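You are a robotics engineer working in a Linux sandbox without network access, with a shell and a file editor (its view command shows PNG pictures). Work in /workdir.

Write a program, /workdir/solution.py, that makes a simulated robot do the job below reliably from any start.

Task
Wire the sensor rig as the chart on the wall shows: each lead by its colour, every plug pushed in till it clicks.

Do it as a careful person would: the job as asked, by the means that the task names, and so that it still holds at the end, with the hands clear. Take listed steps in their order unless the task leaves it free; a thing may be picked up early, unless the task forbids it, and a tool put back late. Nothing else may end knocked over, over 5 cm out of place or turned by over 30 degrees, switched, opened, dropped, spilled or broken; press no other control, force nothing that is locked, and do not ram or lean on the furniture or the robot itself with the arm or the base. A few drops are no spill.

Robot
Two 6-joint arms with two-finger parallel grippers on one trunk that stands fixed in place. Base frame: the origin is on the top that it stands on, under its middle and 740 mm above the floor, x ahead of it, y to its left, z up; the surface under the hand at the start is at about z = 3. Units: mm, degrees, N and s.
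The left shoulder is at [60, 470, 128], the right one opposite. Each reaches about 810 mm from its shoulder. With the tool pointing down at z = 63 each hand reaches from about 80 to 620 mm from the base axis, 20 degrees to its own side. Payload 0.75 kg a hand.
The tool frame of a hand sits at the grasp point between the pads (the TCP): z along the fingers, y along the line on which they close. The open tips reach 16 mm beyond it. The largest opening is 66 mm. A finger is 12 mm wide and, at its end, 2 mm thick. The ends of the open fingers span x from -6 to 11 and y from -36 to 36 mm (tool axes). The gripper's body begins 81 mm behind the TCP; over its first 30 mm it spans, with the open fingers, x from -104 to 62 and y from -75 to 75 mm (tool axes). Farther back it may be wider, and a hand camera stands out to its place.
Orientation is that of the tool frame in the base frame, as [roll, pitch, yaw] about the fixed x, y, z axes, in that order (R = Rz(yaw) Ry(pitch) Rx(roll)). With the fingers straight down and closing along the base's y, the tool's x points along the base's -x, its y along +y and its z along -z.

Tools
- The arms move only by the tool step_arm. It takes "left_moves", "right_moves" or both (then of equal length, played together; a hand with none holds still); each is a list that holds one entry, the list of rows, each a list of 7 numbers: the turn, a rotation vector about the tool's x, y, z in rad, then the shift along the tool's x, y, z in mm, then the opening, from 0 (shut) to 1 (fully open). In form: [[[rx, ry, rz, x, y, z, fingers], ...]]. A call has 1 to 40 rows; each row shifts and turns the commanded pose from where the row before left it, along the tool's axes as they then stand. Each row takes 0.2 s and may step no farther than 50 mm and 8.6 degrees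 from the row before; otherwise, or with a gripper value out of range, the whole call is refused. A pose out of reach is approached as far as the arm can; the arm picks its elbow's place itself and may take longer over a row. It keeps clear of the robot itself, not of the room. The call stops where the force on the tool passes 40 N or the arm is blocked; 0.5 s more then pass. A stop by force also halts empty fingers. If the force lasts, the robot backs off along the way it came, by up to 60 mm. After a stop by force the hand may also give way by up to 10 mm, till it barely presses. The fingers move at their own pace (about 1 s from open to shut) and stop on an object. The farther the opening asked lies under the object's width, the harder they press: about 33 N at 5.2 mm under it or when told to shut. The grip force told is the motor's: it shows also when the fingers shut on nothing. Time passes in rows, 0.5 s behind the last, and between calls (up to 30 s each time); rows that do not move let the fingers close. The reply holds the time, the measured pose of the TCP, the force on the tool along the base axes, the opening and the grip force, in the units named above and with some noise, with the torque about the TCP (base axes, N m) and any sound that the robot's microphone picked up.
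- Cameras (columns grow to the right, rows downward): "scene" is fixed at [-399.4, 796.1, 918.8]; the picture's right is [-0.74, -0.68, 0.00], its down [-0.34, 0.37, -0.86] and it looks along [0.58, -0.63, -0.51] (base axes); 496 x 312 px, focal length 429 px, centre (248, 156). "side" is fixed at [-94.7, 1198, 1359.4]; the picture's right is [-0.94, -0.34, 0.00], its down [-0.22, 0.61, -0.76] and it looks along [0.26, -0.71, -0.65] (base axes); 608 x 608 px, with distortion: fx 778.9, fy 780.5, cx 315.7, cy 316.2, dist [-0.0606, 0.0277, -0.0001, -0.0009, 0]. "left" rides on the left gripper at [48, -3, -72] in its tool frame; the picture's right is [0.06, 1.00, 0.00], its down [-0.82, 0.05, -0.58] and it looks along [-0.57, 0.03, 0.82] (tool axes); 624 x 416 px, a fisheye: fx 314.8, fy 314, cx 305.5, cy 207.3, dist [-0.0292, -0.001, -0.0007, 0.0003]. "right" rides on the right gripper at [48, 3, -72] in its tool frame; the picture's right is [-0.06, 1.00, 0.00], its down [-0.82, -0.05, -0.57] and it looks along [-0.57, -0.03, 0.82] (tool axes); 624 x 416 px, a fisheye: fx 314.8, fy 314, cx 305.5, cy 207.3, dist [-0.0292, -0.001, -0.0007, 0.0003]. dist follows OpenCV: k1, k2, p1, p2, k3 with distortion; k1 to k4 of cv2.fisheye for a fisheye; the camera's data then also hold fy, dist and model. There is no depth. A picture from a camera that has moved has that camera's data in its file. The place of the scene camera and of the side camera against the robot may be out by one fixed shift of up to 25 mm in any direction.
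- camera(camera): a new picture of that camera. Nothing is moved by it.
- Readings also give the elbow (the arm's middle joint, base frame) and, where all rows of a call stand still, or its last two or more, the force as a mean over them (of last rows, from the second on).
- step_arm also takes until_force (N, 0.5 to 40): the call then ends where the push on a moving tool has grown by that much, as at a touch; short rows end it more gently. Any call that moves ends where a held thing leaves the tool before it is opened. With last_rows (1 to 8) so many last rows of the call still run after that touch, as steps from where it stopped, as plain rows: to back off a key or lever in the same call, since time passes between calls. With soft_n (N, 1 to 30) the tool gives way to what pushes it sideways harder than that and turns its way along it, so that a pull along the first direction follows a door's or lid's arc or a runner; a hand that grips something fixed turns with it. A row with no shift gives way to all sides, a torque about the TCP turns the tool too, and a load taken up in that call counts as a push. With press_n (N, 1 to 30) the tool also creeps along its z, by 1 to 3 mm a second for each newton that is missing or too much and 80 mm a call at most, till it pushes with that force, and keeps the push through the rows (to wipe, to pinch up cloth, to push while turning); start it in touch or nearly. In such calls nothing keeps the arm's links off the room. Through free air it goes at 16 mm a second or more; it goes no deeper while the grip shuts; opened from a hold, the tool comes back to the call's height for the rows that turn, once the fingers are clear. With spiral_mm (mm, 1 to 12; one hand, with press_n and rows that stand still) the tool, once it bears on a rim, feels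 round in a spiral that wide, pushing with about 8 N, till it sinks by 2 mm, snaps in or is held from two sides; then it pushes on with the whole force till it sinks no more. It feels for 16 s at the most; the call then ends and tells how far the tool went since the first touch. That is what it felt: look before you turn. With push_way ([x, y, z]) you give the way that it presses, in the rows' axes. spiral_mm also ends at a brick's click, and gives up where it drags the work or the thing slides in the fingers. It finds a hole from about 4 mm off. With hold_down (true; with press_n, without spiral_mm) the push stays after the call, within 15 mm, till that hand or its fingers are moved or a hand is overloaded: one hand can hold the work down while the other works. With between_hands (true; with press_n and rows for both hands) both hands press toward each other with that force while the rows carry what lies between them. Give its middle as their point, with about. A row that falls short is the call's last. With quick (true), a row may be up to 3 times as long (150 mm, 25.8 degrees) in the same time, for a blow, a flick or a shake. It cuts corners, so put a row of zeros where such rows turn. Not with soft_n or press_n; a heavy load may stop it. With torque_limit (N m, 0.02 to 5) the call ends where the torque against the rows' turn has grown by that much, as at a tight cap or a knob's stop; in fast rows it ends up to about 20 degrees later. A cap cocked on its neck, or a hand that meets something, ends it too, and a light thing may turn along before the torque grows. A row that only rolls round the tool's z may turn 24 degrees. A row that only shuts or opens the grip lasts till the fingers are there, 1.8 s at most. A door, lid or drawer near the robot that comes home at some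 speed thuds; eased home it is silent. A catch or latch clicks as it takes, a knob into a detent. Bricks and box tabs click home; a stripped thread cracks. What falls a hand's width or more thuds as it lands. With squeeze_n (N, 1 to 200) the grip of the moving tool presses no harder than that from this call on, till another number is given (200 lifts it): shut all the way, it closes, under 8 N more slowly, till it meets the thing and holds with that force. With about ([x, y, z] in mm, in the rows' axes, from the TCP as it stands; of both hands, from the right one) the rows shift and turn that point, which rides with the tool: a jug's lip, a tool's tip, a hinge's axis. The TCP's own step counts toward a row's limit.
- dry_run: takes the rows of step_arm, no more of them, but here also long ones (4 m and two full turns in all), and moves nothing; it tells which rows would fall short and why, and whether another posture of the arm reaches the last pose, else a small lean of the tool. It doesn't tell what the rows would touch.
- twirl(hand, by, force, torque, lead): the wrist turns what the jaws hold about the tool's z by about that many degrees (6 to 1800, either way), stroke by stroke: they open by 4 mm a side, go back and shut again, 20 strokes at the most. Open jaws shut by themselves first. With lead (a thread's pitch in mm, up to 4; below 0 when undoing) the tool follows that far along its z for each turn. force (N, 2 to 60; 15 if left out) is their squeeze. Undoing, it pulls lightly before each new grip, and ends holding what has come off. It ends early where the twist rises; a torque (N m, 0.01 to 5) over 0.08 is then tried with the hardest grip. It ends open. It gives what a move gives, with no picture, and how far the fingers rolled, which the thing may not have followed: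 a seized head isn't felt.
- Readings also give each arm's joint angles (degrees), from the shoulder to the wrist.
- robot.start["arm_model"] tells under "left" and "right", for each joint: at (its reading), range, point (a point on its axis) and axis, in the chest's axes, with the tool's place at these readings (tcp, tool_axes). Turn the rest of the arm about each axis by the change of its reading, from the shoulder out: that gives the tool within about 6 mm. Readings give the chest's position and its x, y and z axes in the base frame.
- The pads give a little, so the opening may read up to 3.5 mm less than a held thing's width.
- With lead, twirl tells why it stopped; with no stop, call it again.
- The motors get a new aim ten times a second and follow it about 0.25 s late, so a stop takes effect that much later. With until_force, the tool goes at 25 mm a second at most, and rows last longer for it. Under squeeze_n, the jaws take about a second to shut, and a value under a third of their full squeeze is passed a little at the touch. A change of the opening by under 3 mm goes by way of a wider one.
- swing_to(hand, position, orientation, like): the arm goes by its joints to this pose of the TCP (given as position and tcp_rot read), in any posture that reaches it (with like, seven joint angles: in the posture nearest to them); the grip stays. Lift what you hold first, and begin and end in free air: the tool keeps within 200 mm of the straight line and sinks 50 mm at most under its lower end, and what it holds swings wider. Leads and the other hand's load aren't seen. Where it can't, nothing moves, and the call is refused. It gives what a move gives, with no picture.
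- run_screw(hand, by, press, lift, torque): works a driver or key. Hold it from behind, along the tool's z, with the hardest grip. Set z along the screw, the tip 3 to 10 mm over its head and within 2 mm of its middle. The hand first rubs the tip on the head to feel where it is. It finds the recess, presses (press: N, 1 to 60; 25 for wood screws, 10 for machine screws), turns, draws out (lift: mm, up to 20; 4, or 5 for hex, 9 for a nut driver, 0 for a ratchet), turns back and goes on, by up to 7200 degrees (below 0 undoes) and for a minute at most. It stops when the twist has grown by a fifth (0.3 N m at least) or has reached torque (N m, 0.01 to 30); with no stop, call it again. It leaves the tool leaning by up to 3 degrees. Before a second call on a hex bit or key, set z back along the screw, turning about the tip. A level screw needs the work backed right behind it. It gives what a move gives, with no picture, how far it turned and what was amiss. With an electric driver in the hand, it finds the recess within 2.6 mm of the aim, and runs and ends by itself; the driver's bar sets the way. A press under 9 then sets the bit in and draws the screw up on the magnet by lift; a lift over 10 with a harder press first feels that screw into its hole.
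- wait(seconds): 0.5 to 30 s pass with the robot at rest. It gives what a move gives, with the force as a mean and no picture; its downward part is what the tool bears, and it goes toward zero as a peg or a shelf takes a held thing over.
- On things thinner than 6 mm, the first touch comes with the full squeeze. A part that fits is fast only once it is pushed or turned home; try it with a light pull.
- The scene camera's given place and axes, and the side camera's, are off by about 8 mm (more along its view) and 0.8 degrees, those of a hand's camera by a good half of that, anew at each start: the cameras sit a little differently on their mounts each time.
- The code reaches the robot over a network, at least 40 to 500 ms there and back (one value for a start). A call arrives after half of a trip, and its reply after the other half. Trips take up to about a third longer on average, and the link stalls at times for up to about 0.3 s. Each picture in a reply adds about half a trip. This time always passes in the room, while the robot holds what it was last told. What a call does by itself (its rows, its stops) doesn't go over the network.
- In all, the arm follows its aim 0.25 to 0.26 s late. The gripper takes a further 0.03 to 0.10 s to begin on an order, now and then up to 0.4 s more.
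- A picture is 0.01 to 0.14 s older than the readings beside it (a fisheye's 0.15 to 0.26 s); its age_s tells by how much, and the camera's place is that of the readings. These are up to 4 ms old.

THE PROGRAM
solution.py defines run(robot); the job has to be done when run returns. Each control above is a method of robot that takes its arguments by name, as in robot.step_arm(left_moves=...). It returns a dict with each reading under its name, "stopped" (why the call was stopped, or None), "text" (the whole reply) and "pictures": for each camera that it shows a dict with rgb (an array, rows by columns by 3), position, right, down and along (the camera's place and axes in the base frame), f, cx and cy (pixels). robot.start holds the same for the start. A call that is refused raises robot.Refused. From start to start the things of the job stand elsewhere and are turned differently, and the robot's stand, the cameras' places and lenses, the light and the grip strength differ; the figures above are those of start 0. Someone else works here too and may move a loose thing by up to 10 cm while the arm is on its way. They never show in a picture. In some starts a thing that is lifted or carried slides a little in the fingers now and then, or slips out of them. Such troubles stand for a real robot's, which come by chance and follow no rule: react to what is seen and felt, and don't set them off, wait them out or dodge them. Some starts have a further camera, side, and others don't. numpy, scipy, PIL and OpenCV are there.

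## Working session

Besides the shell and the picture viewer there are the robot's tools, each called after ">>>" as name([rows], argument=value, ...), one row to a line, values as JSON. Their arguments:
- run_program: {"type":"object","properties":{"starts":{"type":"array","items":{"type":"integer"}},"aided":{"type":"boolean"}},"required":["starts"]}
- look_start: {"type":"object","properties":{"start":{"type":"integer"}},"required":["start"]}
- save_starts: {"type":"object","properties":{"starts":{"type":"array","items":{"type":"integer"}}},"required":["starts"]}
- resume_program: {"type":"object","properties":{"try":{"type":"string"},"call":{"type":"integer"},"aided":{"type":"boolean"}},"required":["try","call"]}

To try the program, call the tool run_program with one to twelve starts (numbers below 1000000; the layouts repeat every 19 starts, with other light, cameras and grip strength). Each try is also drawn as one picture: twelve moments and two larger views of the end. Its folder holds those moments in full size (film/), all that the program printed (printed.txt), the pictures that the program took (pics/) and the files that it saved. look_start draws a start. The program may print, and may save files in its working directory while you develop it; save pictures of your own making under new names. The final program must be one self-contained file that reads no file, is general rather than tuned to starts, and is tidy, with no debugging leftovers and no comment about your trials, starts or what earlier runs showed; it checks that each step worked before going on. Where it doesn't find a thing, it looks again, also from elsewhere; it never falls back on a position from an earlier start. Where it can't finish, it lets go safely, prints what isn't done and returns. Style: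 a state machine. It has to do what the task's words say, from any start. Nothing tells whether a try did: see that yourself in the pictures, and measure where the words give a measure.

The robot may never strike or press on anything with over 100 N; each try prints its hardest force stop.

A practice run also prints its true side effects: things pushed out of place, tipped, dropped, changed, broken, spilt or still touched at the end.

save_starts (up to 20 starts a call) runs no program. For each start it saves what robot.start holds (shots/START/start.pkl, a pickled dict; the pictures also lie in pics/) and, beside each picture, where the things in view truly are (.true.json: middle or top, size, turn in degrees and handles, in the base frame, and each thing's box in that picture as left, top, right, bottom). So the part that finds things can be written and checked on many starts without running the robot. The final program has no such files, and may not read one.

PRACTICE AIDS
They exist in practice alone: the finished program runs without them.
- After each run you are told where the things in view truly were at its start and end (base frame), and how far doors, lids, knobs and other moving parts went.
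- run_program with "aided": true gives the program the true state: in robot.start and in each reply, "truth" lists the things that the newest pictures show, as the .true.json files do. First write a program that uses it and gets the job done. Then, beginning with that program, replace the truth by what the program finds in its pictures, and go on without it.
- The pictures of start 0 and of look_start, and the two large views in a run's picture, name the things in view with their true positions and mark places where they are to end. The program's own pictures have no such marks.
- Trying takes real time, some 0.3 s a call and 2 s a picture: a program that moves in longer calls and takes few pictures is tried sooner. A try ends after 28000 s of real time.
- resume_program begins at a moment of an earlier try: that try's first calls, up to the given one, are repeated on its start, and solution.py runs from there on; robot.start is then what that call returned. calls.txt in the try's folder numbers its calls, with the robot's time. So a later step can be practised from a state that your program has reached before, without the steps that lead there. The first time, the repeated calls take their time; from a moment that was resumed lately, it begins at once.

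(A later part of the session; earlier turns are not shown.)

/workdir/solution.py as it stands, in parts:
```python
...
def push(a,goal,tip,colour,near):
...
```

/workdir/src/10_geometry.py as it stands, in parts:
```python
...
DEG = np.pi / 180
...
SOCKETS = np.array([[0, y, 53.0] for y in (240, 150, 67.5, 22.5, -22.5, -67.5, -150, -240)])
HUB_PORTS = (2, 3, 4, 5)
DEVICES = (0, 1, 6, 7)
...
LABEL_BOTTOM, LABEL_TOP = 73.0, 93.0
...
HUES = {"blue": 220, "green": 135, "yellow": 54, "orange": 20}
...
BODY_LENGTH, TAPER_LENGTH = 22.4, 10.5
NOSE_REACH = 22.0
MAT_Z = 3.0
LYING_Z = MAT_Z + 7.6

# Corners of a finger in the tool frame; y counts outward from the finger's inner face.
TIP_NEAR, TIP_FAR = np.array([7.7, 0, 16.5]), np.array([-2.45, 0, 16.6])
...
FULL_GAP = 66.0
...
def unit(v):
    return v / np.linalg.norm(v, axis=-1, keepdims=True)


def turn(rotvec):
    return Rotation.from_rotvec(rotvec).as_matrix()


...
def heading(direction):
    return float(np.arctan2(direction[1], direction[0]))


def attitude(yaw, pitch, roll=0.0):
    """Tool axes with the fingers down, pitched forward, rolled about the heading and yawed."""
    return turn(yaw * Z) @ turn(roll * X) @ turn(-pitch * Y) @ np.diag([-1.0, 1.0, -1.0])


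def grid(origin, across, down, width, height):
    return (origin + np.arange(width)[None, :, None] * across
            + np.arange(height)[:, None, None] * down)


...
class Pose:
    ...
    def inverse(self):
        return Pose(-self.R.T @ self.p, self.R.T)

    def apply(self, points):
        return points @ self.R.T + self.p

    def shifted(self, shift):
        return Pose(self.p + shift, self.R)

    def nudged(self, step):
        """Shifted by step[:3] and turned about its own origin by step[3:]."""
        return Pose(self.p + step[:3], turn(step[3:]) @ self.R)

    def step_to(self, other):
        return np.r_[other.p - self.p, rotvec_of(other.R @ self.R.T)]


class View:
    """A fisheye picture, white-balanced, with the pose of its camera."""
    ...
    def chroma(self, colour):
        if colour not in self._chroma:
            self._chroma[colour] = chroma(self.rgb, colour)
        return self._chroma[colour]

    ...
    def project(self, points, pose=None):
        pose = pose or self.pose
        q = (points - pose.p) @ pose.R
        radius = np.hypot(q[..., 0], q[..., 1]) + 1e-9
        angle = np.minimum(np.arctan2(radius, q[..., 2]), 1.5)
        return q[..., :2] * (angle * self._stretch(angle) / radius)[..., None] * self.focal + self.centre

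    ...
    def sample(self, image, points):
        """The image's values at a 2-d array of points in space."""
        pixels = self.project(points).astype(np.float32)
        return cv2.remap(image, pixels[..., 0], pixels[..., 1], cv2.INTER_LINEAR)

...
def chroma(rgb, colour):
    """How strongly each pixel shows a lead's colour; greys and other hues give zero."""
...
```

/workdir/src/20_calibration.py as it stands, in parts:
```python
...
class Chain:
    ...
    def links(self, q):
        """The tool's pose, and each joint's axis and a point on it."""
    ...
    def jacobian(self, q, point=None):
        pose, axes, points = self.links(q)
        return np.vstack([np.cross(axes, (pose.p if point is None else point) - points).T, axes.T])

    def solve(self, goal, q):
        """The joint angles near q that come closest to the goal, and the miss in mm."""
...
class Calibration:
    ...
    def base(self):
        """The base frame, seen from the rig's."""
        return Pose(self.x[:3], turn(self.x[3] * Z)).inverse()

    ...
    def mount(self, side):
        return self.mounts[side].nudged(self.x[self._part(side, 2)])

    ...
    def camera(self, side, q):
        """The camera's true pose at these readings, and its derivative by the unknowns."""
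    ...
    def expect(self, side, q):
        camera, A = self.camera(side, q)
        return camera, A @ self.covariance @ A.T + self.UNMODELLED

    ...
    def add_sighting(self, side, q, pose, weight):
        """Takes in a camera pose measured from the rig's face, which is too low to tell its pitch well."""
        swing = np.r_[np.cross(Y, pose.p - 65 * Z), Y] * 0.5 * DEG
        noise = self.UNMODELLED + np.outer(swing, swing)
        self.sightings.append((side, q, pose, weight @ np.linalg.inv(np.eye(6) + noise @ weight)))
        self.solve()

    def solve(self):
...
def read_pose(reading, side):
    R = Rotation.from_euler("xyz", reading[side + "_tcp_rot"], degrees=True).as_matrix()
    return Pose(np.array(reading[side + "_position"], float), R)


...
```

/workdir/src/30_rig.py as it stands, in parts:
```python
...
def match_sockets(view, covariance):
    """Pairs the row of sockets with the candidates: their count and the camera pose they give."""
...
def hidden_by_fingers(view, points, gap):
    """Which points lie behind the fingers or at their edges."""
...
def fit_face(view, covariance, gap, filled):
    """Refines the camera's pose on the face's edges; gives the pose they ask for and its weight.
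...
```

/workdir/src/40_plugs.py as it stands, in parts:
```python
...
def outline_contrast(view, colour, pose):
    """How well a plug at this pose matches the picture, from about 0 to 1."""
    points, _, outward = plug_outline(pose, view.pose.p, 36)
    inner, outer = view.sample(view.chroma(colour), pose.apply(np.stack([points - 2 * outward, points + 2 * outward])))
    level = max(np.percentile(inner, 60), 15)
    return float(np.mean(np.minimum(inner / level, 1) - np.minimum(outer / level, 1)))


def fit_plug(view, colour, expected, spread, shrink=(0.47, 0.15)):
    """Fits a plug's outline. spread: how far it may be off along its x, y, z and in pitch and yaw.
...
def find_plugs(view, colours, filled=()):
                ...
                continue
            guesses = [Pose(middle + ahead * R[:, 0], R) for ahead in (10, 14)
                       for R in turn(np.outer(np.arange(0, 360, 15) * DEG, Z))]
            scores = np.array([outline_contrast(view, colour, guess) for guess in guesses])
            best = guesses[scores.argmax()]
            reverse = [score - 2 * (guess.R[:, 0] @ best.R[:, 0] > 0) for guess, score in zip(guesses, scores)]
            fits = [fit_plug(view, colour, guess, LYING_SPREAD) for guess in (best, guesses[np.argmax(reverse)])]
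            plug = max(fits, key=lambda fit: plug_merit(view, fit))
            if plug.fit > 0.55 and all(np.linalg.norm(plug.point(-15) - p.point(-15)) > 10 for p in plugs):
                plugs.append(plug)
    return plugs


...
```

View /workdir/tmp/a.png

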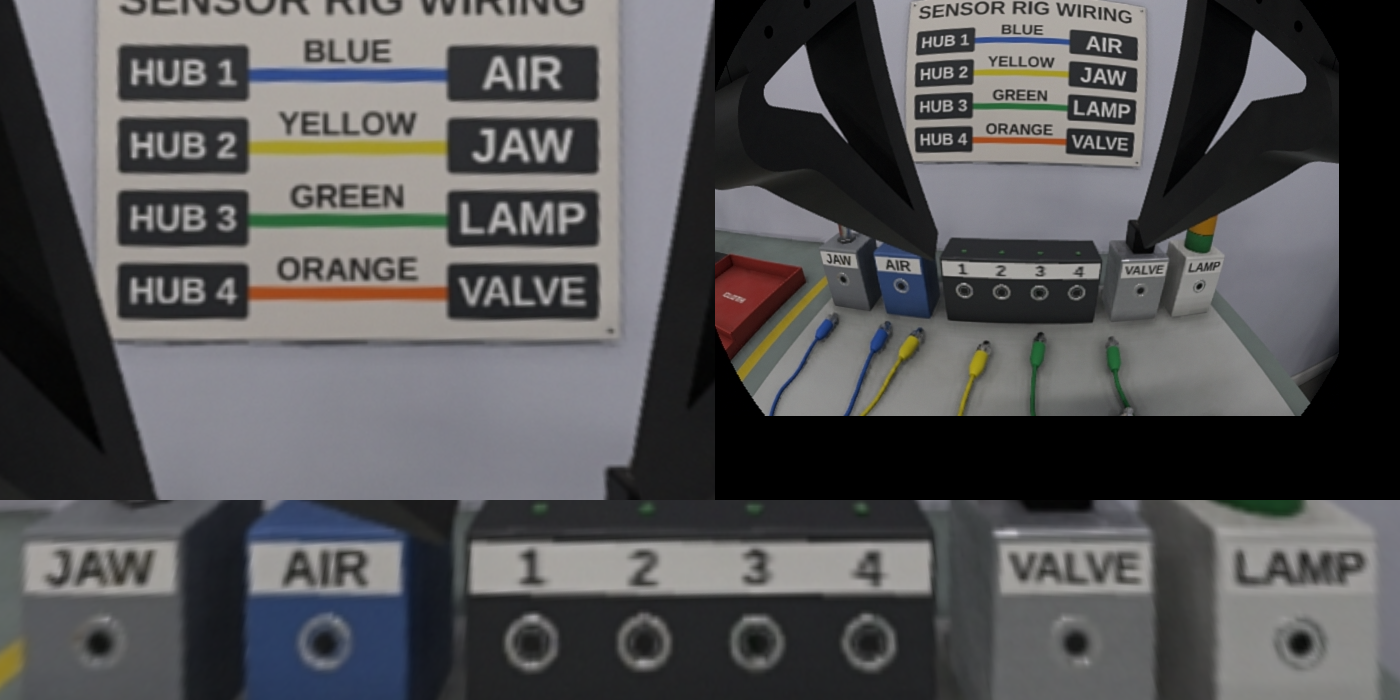

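```bash
cd /workdir && ls runs/011_start0/film; python3 - <<'E'
import cv2,json,glob,numpy as np
S={}
for f in glob.glob('shots/*/pics/*.true.json'):
    d=json.load(open(f))
    for t in (d if isinstance(d,list) else d.get('things',[])):
        if 'plug' not in t['name'] and 'lead' not in t['name']: S.setdefault(t['name'],set()).add((tuple(t.get('centre',t.get('top',())))[1:],tuple(t.get('size',()))))
for k,v in S.items(): print(k,len(v),min(v))
a=cv2.imread('start0/pics/000_side.png');print(a.shape)
E
```

```text
00_0s.png
01_17s.png
02_35s.png
03_52s.png
04_72s.png
05_89s.png
06_107s.png
07_128s.png
08_150s.png
09_178s.png
10_209s.png
11_236s.png
black loupe 1 ((410.0, 20.0), (33.0, 33.0, 40.0))
red caddy 1 ((290.0, 15.0), (240.0, 264.0, 30.0))
orange oilstone 1 ((338.0, 13.0), (70.0, 25.0, 25.0))
marking blue tin 1 ((255.0, 16.0), (50.0, 50.0, 32.0))
small oiler 1 ((180.0, 59.0), (40.0, 40.0, 118.0))
(608, 608, 3)
```

View /workdir/runs/011_start0/film.png

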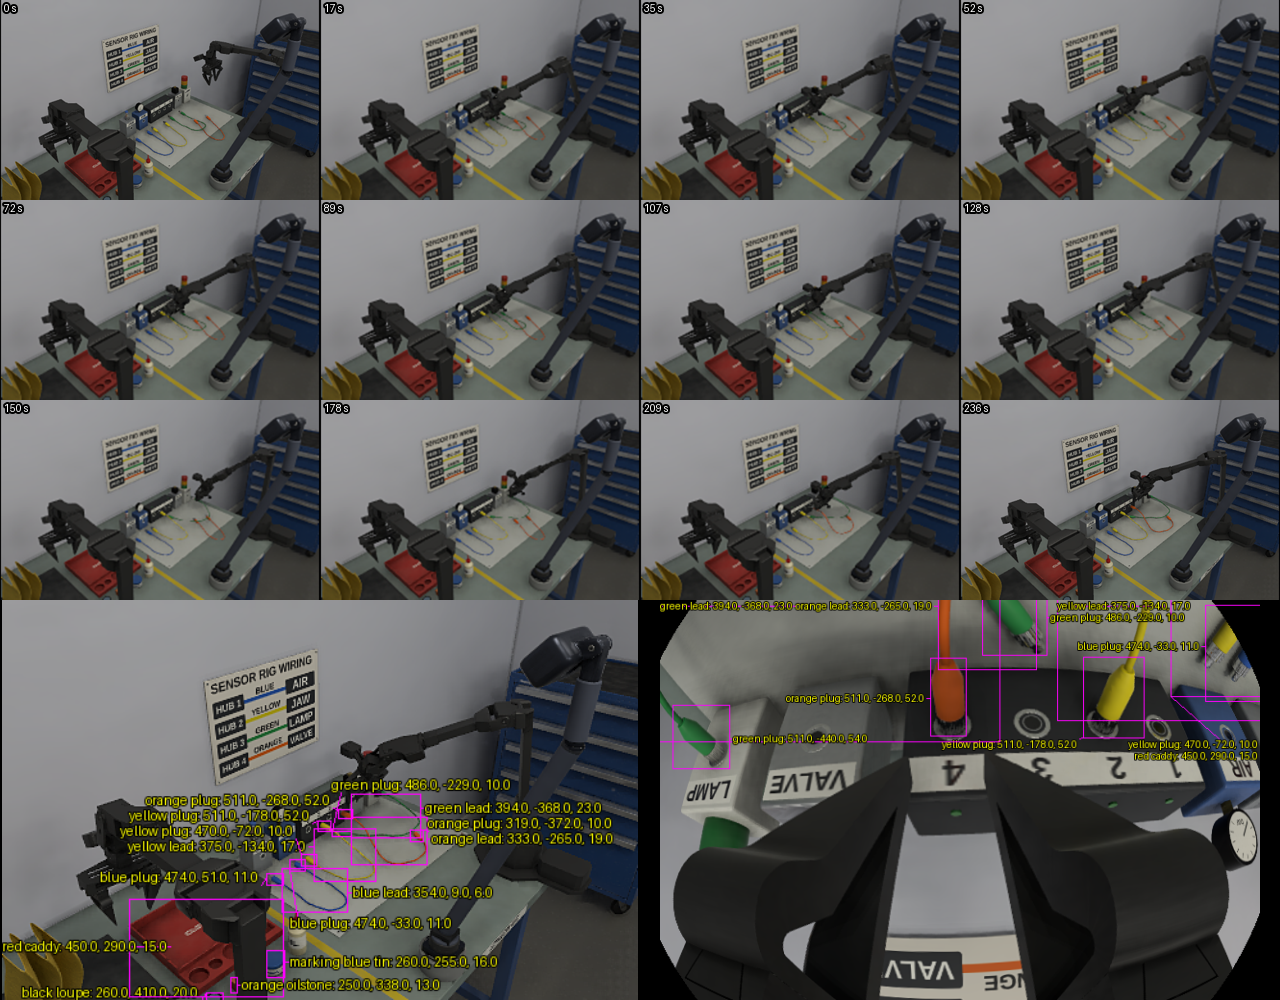

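```bash
cd /workdir && python3 - <<'E'
import cv2,numpy as np
a=cv2.imread('runs/011_start0/film/08_150s.png');print(a.shape)
h,w=a.shape[:2]
def crop(a,x0,y0,x1,y1):
    h,w=a.shape[:2];c=a[int(y0*h):int(y1*h),int(x0*w):int(x1*w)];c=cv2.resize(c,(500,int(500*c.shape[0]/c.shape[1])),interpolation=cv2.INTER_CUBIC)
    c=(255*(c/255.)**.55).astype(np.uint8);o=np.zeros((420,500,3),np.uint8);o[:min(420,len(c))]=c[:420];return o
s=cv2.imread('start0/pics/000_side.png')
cv2.imwrite('tmp/a.png',np.hstack([crop(a,.48,.28,.76,.65),crop(s,.25,.15,.7,.53)]))
E
```

```text
(400, 640, 3)
```

View /workdir/tmp/a.png

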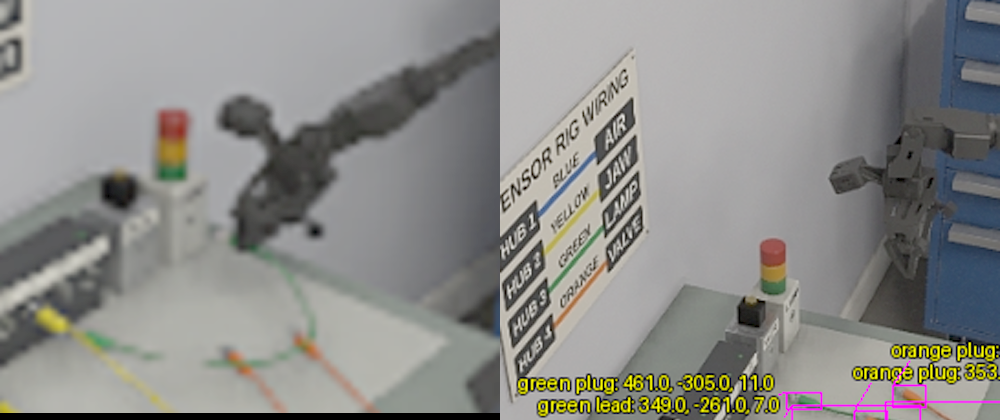

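```bash
cd /workdir && cat > src/35_chart.py <<'E'
# ---------------------------------------------------------------- reading the chart

WALL_X = 150.0


def lettering(ink):
    """Crops an image to its ink and scales it to a common size and contrast; None if it is blank."""
    paper, full = np.percentile(ink, [30, 98])
    if full - paper < 15:
        return None
    rows, columns = np.nonzero(ink > 0.5 * (paper + full))
    crop = ink[rows.min():rows.max() + 1, columns.min():columns.max() + 1]
    patch = cv2.GaussianBlur(cv2.resize(crop, (48, 16), interpolation=cv2.INTER_AREA), (0, 0), 0.8).ravel()
    return unit(patch - patch.mean() + 1e-6)


def read_labels(view, gap):
    """The lettering over each socket whose label the view shows whole."""
    labels = {}
    for socket, centre in enumerate(SOCKETS):
        half = 12 if socket in HUB_PORTS else 29
        corner = np.array([0, centre[1] + half, LABEL_TOP - 2])
        points = grid(corner, -0.25 * Y, -0.25 * Z, 8 * half, int(4 * (LABEL_TOP - LABEL_BOTTOM - 4)))
        probes = points[::9, ::9].reshape(-1, 3)
        if view.inside(view.project(probes)).all() and not hidden_by_fingers(view, probes, gap).any():
            letters = lettering(-view.sample(view.grey, points))
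            if letters is not None:
                labels[socket] = letters
    return labels


def chart_line(wall, colour):
    """The row and the end columns of a lead's line on the chart."""
    strength = chroma(wall, colour)
    regions, _ = ndimage.label(strength > np.maximum(18, 0.3 * wall.mean(2)))
    lines = [((rows.start + rows.stop) // 2, columns.start, columns.stop) for rows, columns in ndimage.find_objects(regions)
             if columns.stop - columns.start > max(100, 5 * (rows.stop - rows.start))]
    return lines[0] if len(lines) == 1 else None


def chart_box(grey, boxes, row, column):
    """The inside of the dark box at a pixel, if that is a whole box."""
    if not 0 <= column < boxes.shape[1] or not boxes[row, column]:
        return None
    box = boxes == boxes[row, column]
    rows, columns = ndimage.find_objects(box.astype(int))[0]
    inside = grey[rows.start + 6:rows.stop - 6, columns.start + 6:columns.stop - 6]
    return inside if box[rows, columns].mean() > 0.85 and 1.5 < inside.shape[1] / max(len(inside), 1) < 5 else None


def last_word(ink):
    """The part of a line of text behind its widest space."""
    inked = np.flatnonzero((ink > np.percentile(ink, [30, 98]).mean()).any(0))
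    space = np.diff(inked).argmax()
    return ink[:, (inked[space] + inked[space + 1]) // 2:]


def read_rows(view):
    """For each colour on the chart, the lettering of its hub port's number and of its device."""
    wall = view.sample(view.rgb, grid(np.array([WALL_X, 330, 560]), -0.6 * Y, -0.6 * Z, 1100, 720))
    grey = wall.mean(2)
    rows = {}
    for colour in HUES:
        line = chart_line(wall, colour)
        if line is None:
            return None
        row, left, right = line
        paper = np.median(grey[row + 12:row + 24, left:right])
        dark = (grey < 0.55 * paper) & (np.ptp(wall, axis=2) < 0.15 * paper)
        boxes, _ = ndimage.label(ndimage.binary_fill_holes(dark))
        port, device = chart_box(grey, boxes, row, left - 20), chart_box(grey, boxes, row, right + 20)
        if port is None or device is None or lettering(port) is None:
            return None
        rows[colour] = lettering(last_word(port)), lettering(device)
        if any(letters is None for letters in rows[colour]):
            return None
    return rows


def match_lettering(words, sockets, labels):
    """The socket that each word names, or None if that is in doubt."""
    likeness = np.array([[max([word @ label for label in labels[s]], default=0) for s in sockets] for word in words])
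    rows = np.arange(len(words))
    second, best = sorted(itertools.permutations(rows), key=lambda order: likeness[rows, order].sum())[-2:]
    if likeness[rows, best].min() < 0.5 or likeness[rows, best].sum() < likeness[rows, second].sum() + 0.2:
        return None
    return [sockets[i] for i in best]


def read_wiring(view, labels):
    """The colour that the chart gives each socket, or None if the view does not tell."""
    rows = read_rows(view)
    if rows is None:
        return None
    wiring = {}
    for words, sockets in zip(zip(*rows.values()), (HUB_PORTS, DEVICES)):
        named = match_lettering(words, sockets, labels)
        if named is None:
            return None
        wiring.update(zip(named, rows))
    return wiring


E
cat > src/50_arm.py <<'E'
# ---------------------------------------------------------------- moving an arm

class Setback(Exception):
    """A step did not work out, but may be tried again."""


class Arm:
    """Moves an arm to true poses, making up for its calibration and its soft, sticky joints."""
    HALF_BAND = np.array([0.17, 0.85, 0.5, 0.15, 0.2, 0.2]) * DEG
    STIFFNESS = np.array([75, 160, 237, 70, 70, 20]) * 1000.0
    LONGEST_REACH = 585.0

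    def __init__(self, robot, side, calibration):
        self.robot, self.side, self.calibration = robot, side, calibration
        self.chain = calibration.chains[side]
        self.opening = 1.0
        self.calibrated = False
        self.clicked = False
        self._read(robot.start)
        self._forget_command()

    def _read(self, reply):
        self.reply = reply
        self.gap = reply[self.side + "_finger_gap"]
        self.clicked |= any(sound in str(reply.get("heard")) for sound in ("snap", "click"))
        guess = np.radians(reply[self.side + "_joint angles"])[self.chain.used]
        self.q = self.chain.solve(read_pose(reply, self.side), guess)[0]

    def _forget_command(self):
        """slack: where each joint stands in its dead band. leaning: the joints' wind-up in a push."""
        self.target, self.slack, self.leaning = self.q, np.zeros(6), np.zeros(6)

    @property
    def pose(self):
        return self.calibration.tool(self.side, self.q)

    @property
    def force(self):
        return self.calibration.base.R @ self.reply[self.side + "_wrist_force"]

    @property
    def holding(self):
        return self.opening == 0 and self.gap > 3

    def strain(self, goal):
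        """Zero for an easy pose, more near full stretch or with a straight wrist, inf out of reach."""
        q, miss = self.calibration.joints(self.side, goal, self.chain.home)
        points = self.chain.links(q)[2]
        reach = np.linalg.norm(points[4] - points[1])
        if miss > 1 or reach > self.LONGEST_REACH:
            return np.inf
        return max(0, reach - self.LONGEST_REACH + 25) / 25 + max(0, 15 - abs(q[4]) / DEG) / 4

    def joints(self, goal, near):
        q, miss = self.calibration.joints(self.side, goal, near)
        if miss > 2:
            raise Setback("a pose is out of reach")
        return q

    def row(self, command, step):
        return [*map(float, command.R.T @ step[3:]), *map(float, command.R.T @ step[:3]), self.opening]

    def send(self, rows, rest):
        rows = rows + [[0.0] * 6 + [self.opening]] * rest
        for first in range(0, len(rows), 40):
            try:
                self._read(self.robot.step_arm(**{self.side + "_moves": [rows[first:first + 40]]}))
            except self.robot.Refused as refusal:
                raise Setback(f"a move was refused: {refusal}") from None
            if self.reply["stopped"]:
                self._forget_command()
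                raise Setback(self.reply["stopped"])

    def path_through(self, goals, stride):
        """Joint angles along straight lines through the goals, slowing down at the end."""
        path, pose, q = [], self.pose, self.q
        for goal in goals:
            step = pose.step_to(goal)
            count = int(max(np.linalg.norm(step[:3]) / stride, np.linalg.norm(step[3:]) / (7 * DEG))) + 1
            shares = np.arange(1, count + 1) / count
            if goal is goals[-1]:
                shares = np.r_[shares[:-1], 1 - 0.25 / count, 1]
            for share in shares:
                q = self.joints(pose.nudged(share * step), q)
                path.append(q)
            pose = goal
        return path

    def move(self, *goals, stride=35):
        """Runs through the goals; a joint that turns back gets its dead band added."""
        rows, q, slack = [], self.q, self.slack
        command = self.chain.pose(q + slack * self.HALF_BAND)
        for target in self.path_through(goals, stride):
            slack, q = np.clip(slack + (target - q) / (0.03 * DEG), -1, 1), target
            step = command.step_to(self.chain.pose(q + slack * self.HALF_BAND))
            parts = int(max(np.linalg.norm(step[:3]) / 48, np.linalg.norm(step[3:]) / (8.3 * DEG))) + 1
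            for _ in range(parts):
                rows.append(self.row(command, step / parts))
                command = command.nudged(step / parts)
        self.send(rows, 2)
        self.target, self.slack = q, slack

    def edge(self, goal, gain=0.5):
        """A small step on to the goal that also makes up a share of the last step's miss."""
        offset = self.slack * self.HALF_BAND
        last = self.chain.pose(self.target + offset)
        command = last.nudged(gain * last.step_to(self.chain.pose(self.q + offset)))
        self.target = self.joints(goal, self.q)
        self.send([self.row(command, command.step_to(self.chain.pose(self.target + offset)))], 1)

    def lean(self, force, steer):
        """Winds the joints up to push with a force, and nudges the tool by steer."""
        to_base = self.calibration.base.R.T
        J = self.chain.jacobian(self.q)
        leaning = J[:3].T @ (to_base @ force) / self.STIFFNESS
        step = J @ (leaning - self.leaning) + np.kron(np.eye(2), to_base) @ steer
        self.leaning = leaning
        parts = int(np.linalg.norm(step[:3]) / 10) + 1
        self.send([self.row(self.chain.pose(self.q), step / parts)] * parts, 2)

    def relax(self):
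        if self.leaning.any():
            self.lean(np.zeros(3), np.zeros(6))
            self._forget_command()

    def set_gap(self, gap):
        self.opening = float(gap / FULL_GAP)
        self.send([], 4)

    def look(self, filled=(), match=0):
        """A picture with its true pose. With match, at least so many sockets must be recognised."""
        view = View(self.robot.camera(camera=self.side)["pictures"][self.side])
        calibration = self.calibration
        self.q = self.chain.solve(view.reported @ calibration.mounts[self.side].inverse(), self.q)[0]
        locate(view, calibration, self.side, self.q, self.gap, filled, match)
        return view


def locate(view, calibration, side, q, gap, filled=(), match=0):
    """Sets a view's true pose from the rig's face, if that shows, and improves the calibration."""
    to_tool = calibration.mount(side).inverse()
    expected, covariance = calibration.expect(side, q)
    view.pose = expected
    view.tool = expected @ to_tool
    if match:
        count, pose = match_sockets(view, covariance)
        if count < match:
            return
        view.pose, view.tool = pose, pose @ to_tool
    sighting = fit_face(view, covariance, gap, filled)
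    if sighting is None:
        view.pose = expected
    else:
        calibration.add_sighting(side, q, *sighting)
        view.located = True
    view.tool = view.pose @ calibration.mount(side).inverse()


E
cat >> src/40_plugs.py <<'E'
def find_held(view, colour, hold):
    """The plug in the fingers, which may have slid or tipped from the hold; None if it does not show."""
    middle = Pose(GRIP_AT * X, np.eye(3))
    guesses = [view.tool @ hold @ middle @ Pose(np.array([along, 0, up]), turn(tip * DEG * Y)) @ middle.inverse()
               for along in range(-12, 13, 4) for up in (-6, -3, 0, 3, 6) for tip in range(-30, 31, 15)]
    best = max(guesses, key=lambda guess: outline_contrast(view, colour, guess))
    fits = [fit_plug(view, colour, guess, (5, 1.5, 5, 0.2, 0.06)) for guess in (view.tool @ hold, best)]
    plug = fits[1] if fits[1].fit - fits[1].blur > fits[0].fit - fits[0].blur + 0.05 else fits[0]
    return plug if plug.fit > 0.6 else None


def find_in_socket(view, colour, socket):
    """The plug that sticks in a socket, however deep; None if none shows."""
    guesses = [Pose(SOCKETS[socket] - (SEATED_RIM + proud) * X, np.eye(3)) for proud in (0, 3, 6, 9)]
    best = max(guesses, key=lambda guess: outline_contrast(view, colour, guess))
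    plug = fit_plug(view, colour, best, (4, 1, 0.7, 0.04, 0.04))
    return plug if plug.fit > 0.55 else None


def leads_at(view, points):
    """Which of a 2-d array of points the view shows in a lead's colour."""
    strength = np.max([view.sample(view.chroma(colour), points) for colour in HUES], axis=0)
    return strength > np.maximum(12, 0.3 * view.sample(view.grey, points))


E
python3 - <<'E'
s=open('/workdir/src/10_geometry.py').read()
s=s.replace("NOSE_REACH = 22.0\n","NOSE_REACH = 22.0\nSEATED_RIM = 11.5\nGRIP_AT = -14.0\n").replace("LYING_Z = MAT_Z + 7.6","LYING_Z = MAT_Z + 7.5")
open('/workdir/src/10_geometry.py','w').write(s)
s=open('/workdir/src/40_plugs.py').read()
s=s.replace("if plug.fit > 0.55 and all(","if plug.fit > 0.65 and plug.blur < 0.45 and all(")
open('/workdir/src/40_plugs.py','w').write(s)
E
cat > src/60_planning.py <<'E'
# ---------------------------------------------------------------- planning

PITCH = 32 * DEG
GRASP_GAP = 26.0
CARRY_Z = 76.0


def hand_points():
    """Points on the fingers, the gripper's body and its two cameras, in the tool frame."""
    sections = ((16.5, -2.5, 7.7, 1.5), (-10, -7, 14, 9.5), (-38, -12, 21, 35), (-70, -17, 28, 42))
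    fingers = [(x, sign * (0.5 * GRASP_GAP + y), z) for z, far, near, thickness in sections
               for x in (far, near) for y in (0, thickness) for sign in (-1, 1)]
    blocks = (((-30, 30), (-75, -25, 25, 75), (-81, -140)), ((-104, -60), (-25, 25), (-81, -130)),
              ((35, 62), (-15, 15), (-60, -95)))
    return np.array(fingers + [point for block in blocks for point in itertools.product(*block)], float)


HAND_POINTS = hand_points()


def collides(tool, filled):
    """Whether the hand would touch the bench, the rig, the wall or a plug that is in."""
    x, y, z = tool.apply(HAND_POINTS).T
    hit = (z < MAT_Z + 10) & (HAND_POINTS[:, 2] < -20) | (x > WALL_X - 15)
    hit |= (np.abs(y) < 285) & (x > -4) & (z < 102)
    hit |= (np.abs(np.abs(y) - 195) < 80) & (x > 12) & (z < 176)
    for socket in filled:
        hit |= (x > -48) & (np.hypot(y - SOCKETS[socket, 1], z - SOCKETS[socket, 2]) < 11)
    return bool(hit.any())


def make_hold(pitch, roll=0.0, backward=False, along=GRIP_AT, depth=6.0):
    """A plug's pose in the tool frame, with the fingertips reaching depth mm past its axis."""
    R = attitude(0, pitch)
    tip = np.array([-5, 0, 0.45 * GRASP_GAP * abs(np.sin(roll)) - depth])
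    tool = Pose(along * X, turn(np.pi * backward * Z) @ turn(roll * X)) @ Pose(tip - R @ TIP_NEAR, R)
    return tool.inverse()


def grasp_pose(plug_pose, hold):
    """The tool's pose for a hold, kept off the mat."""
    tool = plug_pose @ hold.inverse()
    lowest = tool.apply(HAND_POINTS)[:, 2].min()
    return tool.shifted(max(0, MAT_Z + 1.2 - lowest) * Z)


def plug_at_socket(socket, distance, R):
    """A plug's pose with its nose that far in front of a socket."""
    return Pose(SOCKETS[socket] - distance * X - NOSE_REACH * R[:, 0], R)


def plan_insertion(arm, hold, socket, filled):
    """The cost and the plug's axes for the best way to push it in with this hold."""
    best = np.inf, None
    upright = turn(-np.arctan2(*(hold.R.T @ -Z)[1:] * [-1, 1]) * X)
    for roll in sorted(range(-35, 36, 7), key=abs):
        cost = abs(roll) / 14
        if cost >= best[0]:
            break
        R = turn(roll * DEG * X) @ upright
        tool = plug_at_socket(socket, SEATED_RIM - NOSE_REACH, R) @ hold.inverse()
        if tool.R[0, 2] > 0 and not collides(tool, set(filled) - {socket}):
            best = min(best, (cost + arm.strain(tool), R), key=lambda option: option[0])
    return best


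@dataclass
class Grasp:
    arm: Arm
    pitch: float
    roll: float
    backward: bool
    cost: float

    def hold(self, **options):
        return make_hold(self.pitch, self.roll, self.backward, **options)


RELAY_COST = 12.0


def plan_grasp(arms, plug, socket, filled):
    """The best way to take a plug: one that serves to push it in, else one to lay it down anew."""
    options = [Grasp(arm, pitch * DEG, roll * DEG, backward,
                     abs(pitch - PITCH / DEG) / 6 + abs(roll) / 4 + 8 * (not arm.calibrated) + RELAY_COST * backward)
               for arm in arms for pitch in (32, 27, 22, 37, 42, 10, 0, -15) for roll in (0, -7, 7, -14, 14)
               for backward in (False, True)]
    best = None
    for grasp in sorted(options, key=lambda option: option.cost):
        if best and grasp.cost >= best.cost:
            break
        tool = grasp_pose(plug.pose, grasp.hold())
        if abs(heading(tool.R[:, 1]) - 90 * DEG) > 110 * DEG and heading(tool.R[:, 1]) > -160 * DEG:
            continue
        if collides(tool, set(filled) - {socket}):
            continue
        grasp.cost += grasp.arm.strain(tool)
        if np.isfinite(grasp.cost) and not grasp.backward:
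            grasp.cost += min(RELAY_COST, plan_insertion(grasp.arm, grasp.hold(), socket, filled)[0])
        if grasp.cost < (best.cost if best else np.inf):
            best = grasp
    return best


def clutter(view, plug_pose, along, gap):
    """The share of the ground that the closing fingers sweep on which leads lie."""
    sideways = np.linspace(10, 0.5 * gap + 3, 4)
    points = np.array([[(along + x, sign * y, -4.5) for x in range(-8, 9, 2)] for y in sideways for sign in (-1, 1)])
    return float(leads_at(view, plug_pose.apply(points)).mean())


def task_cost(view, plug, socket, plugs, open_sockets):
    """Favours free plugs, leads that do not cross themselves and sockets with no plug below them."""
    y = SOCKETS[socket, 1]
    others = [other for other in plugs if other is not plug]
    covered = sum(np.exp(-((other.pose.p[1] - y) / 28) ** 2) * (1 if other.pose.p[0] > -130 else 0.5) for other in others)
    crossed = any((other.pose.p[1] - plug.pose.p[1]) * (SOCKETS[mate, 1] - y) < 0
                  for other in others if other.colour == plug.colour for mate in open_sockets if mate != socket)
    return 8 * covered + 5 * crossed + 10 * clutter(view, plug.pose, GRIP_AT, 34) + abs(plug.pose.p[1] - y) / 200


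def plan_lay_down(arm, hold, socket, filled, view):
    """A free place on the mat where the held plug can be laid so that it is easy to take again."""
    now = arm.pose @ hold
    upright = turn(-np.arctan2(*(hold.R.T @ -Z)[1:] * [-1, 1]) * X)
    options = []
    for x, y, yaw in itertools.product((-90, -120, -150), range(-220, 221, 20), range(-90, 91, 30)):
        pose = Pose(np.array([x, y, LYING_Z]), turn(yaw * DEG * Z) @ upright)
        around = np.array([[(u, v, -4.5) for u in range(-35, 21, 5)] for v in range(-21, 22, 3)])
        crowding = leads_at(view, Pose(pose.p, turn(yaw * DEG * Z)).apply(around)).mean()
        under_lead = any(abs(y - SOCKETS[s, 1]) < 25 for s in filled)
        distance = np.linalg.norm(pose.p - now.p) + 0.5 * abs(y - SOCKETS[socket, 1])
        options.append((30 * crowding + 2 * under_lead + abs(yaw) / 20 + distance / 80 + 3 * (y > 190), pose))
    for _, pose in sorted(options, key=lambda option: option[0]):
        tool = grasp_pose(pose, hold)
        if hand_yaw_ok(tool) and not collides(tool, filled) and np.isfinite(arm.strain(tool)):
            return tool
    return None


E
```

```text
(no output)
```

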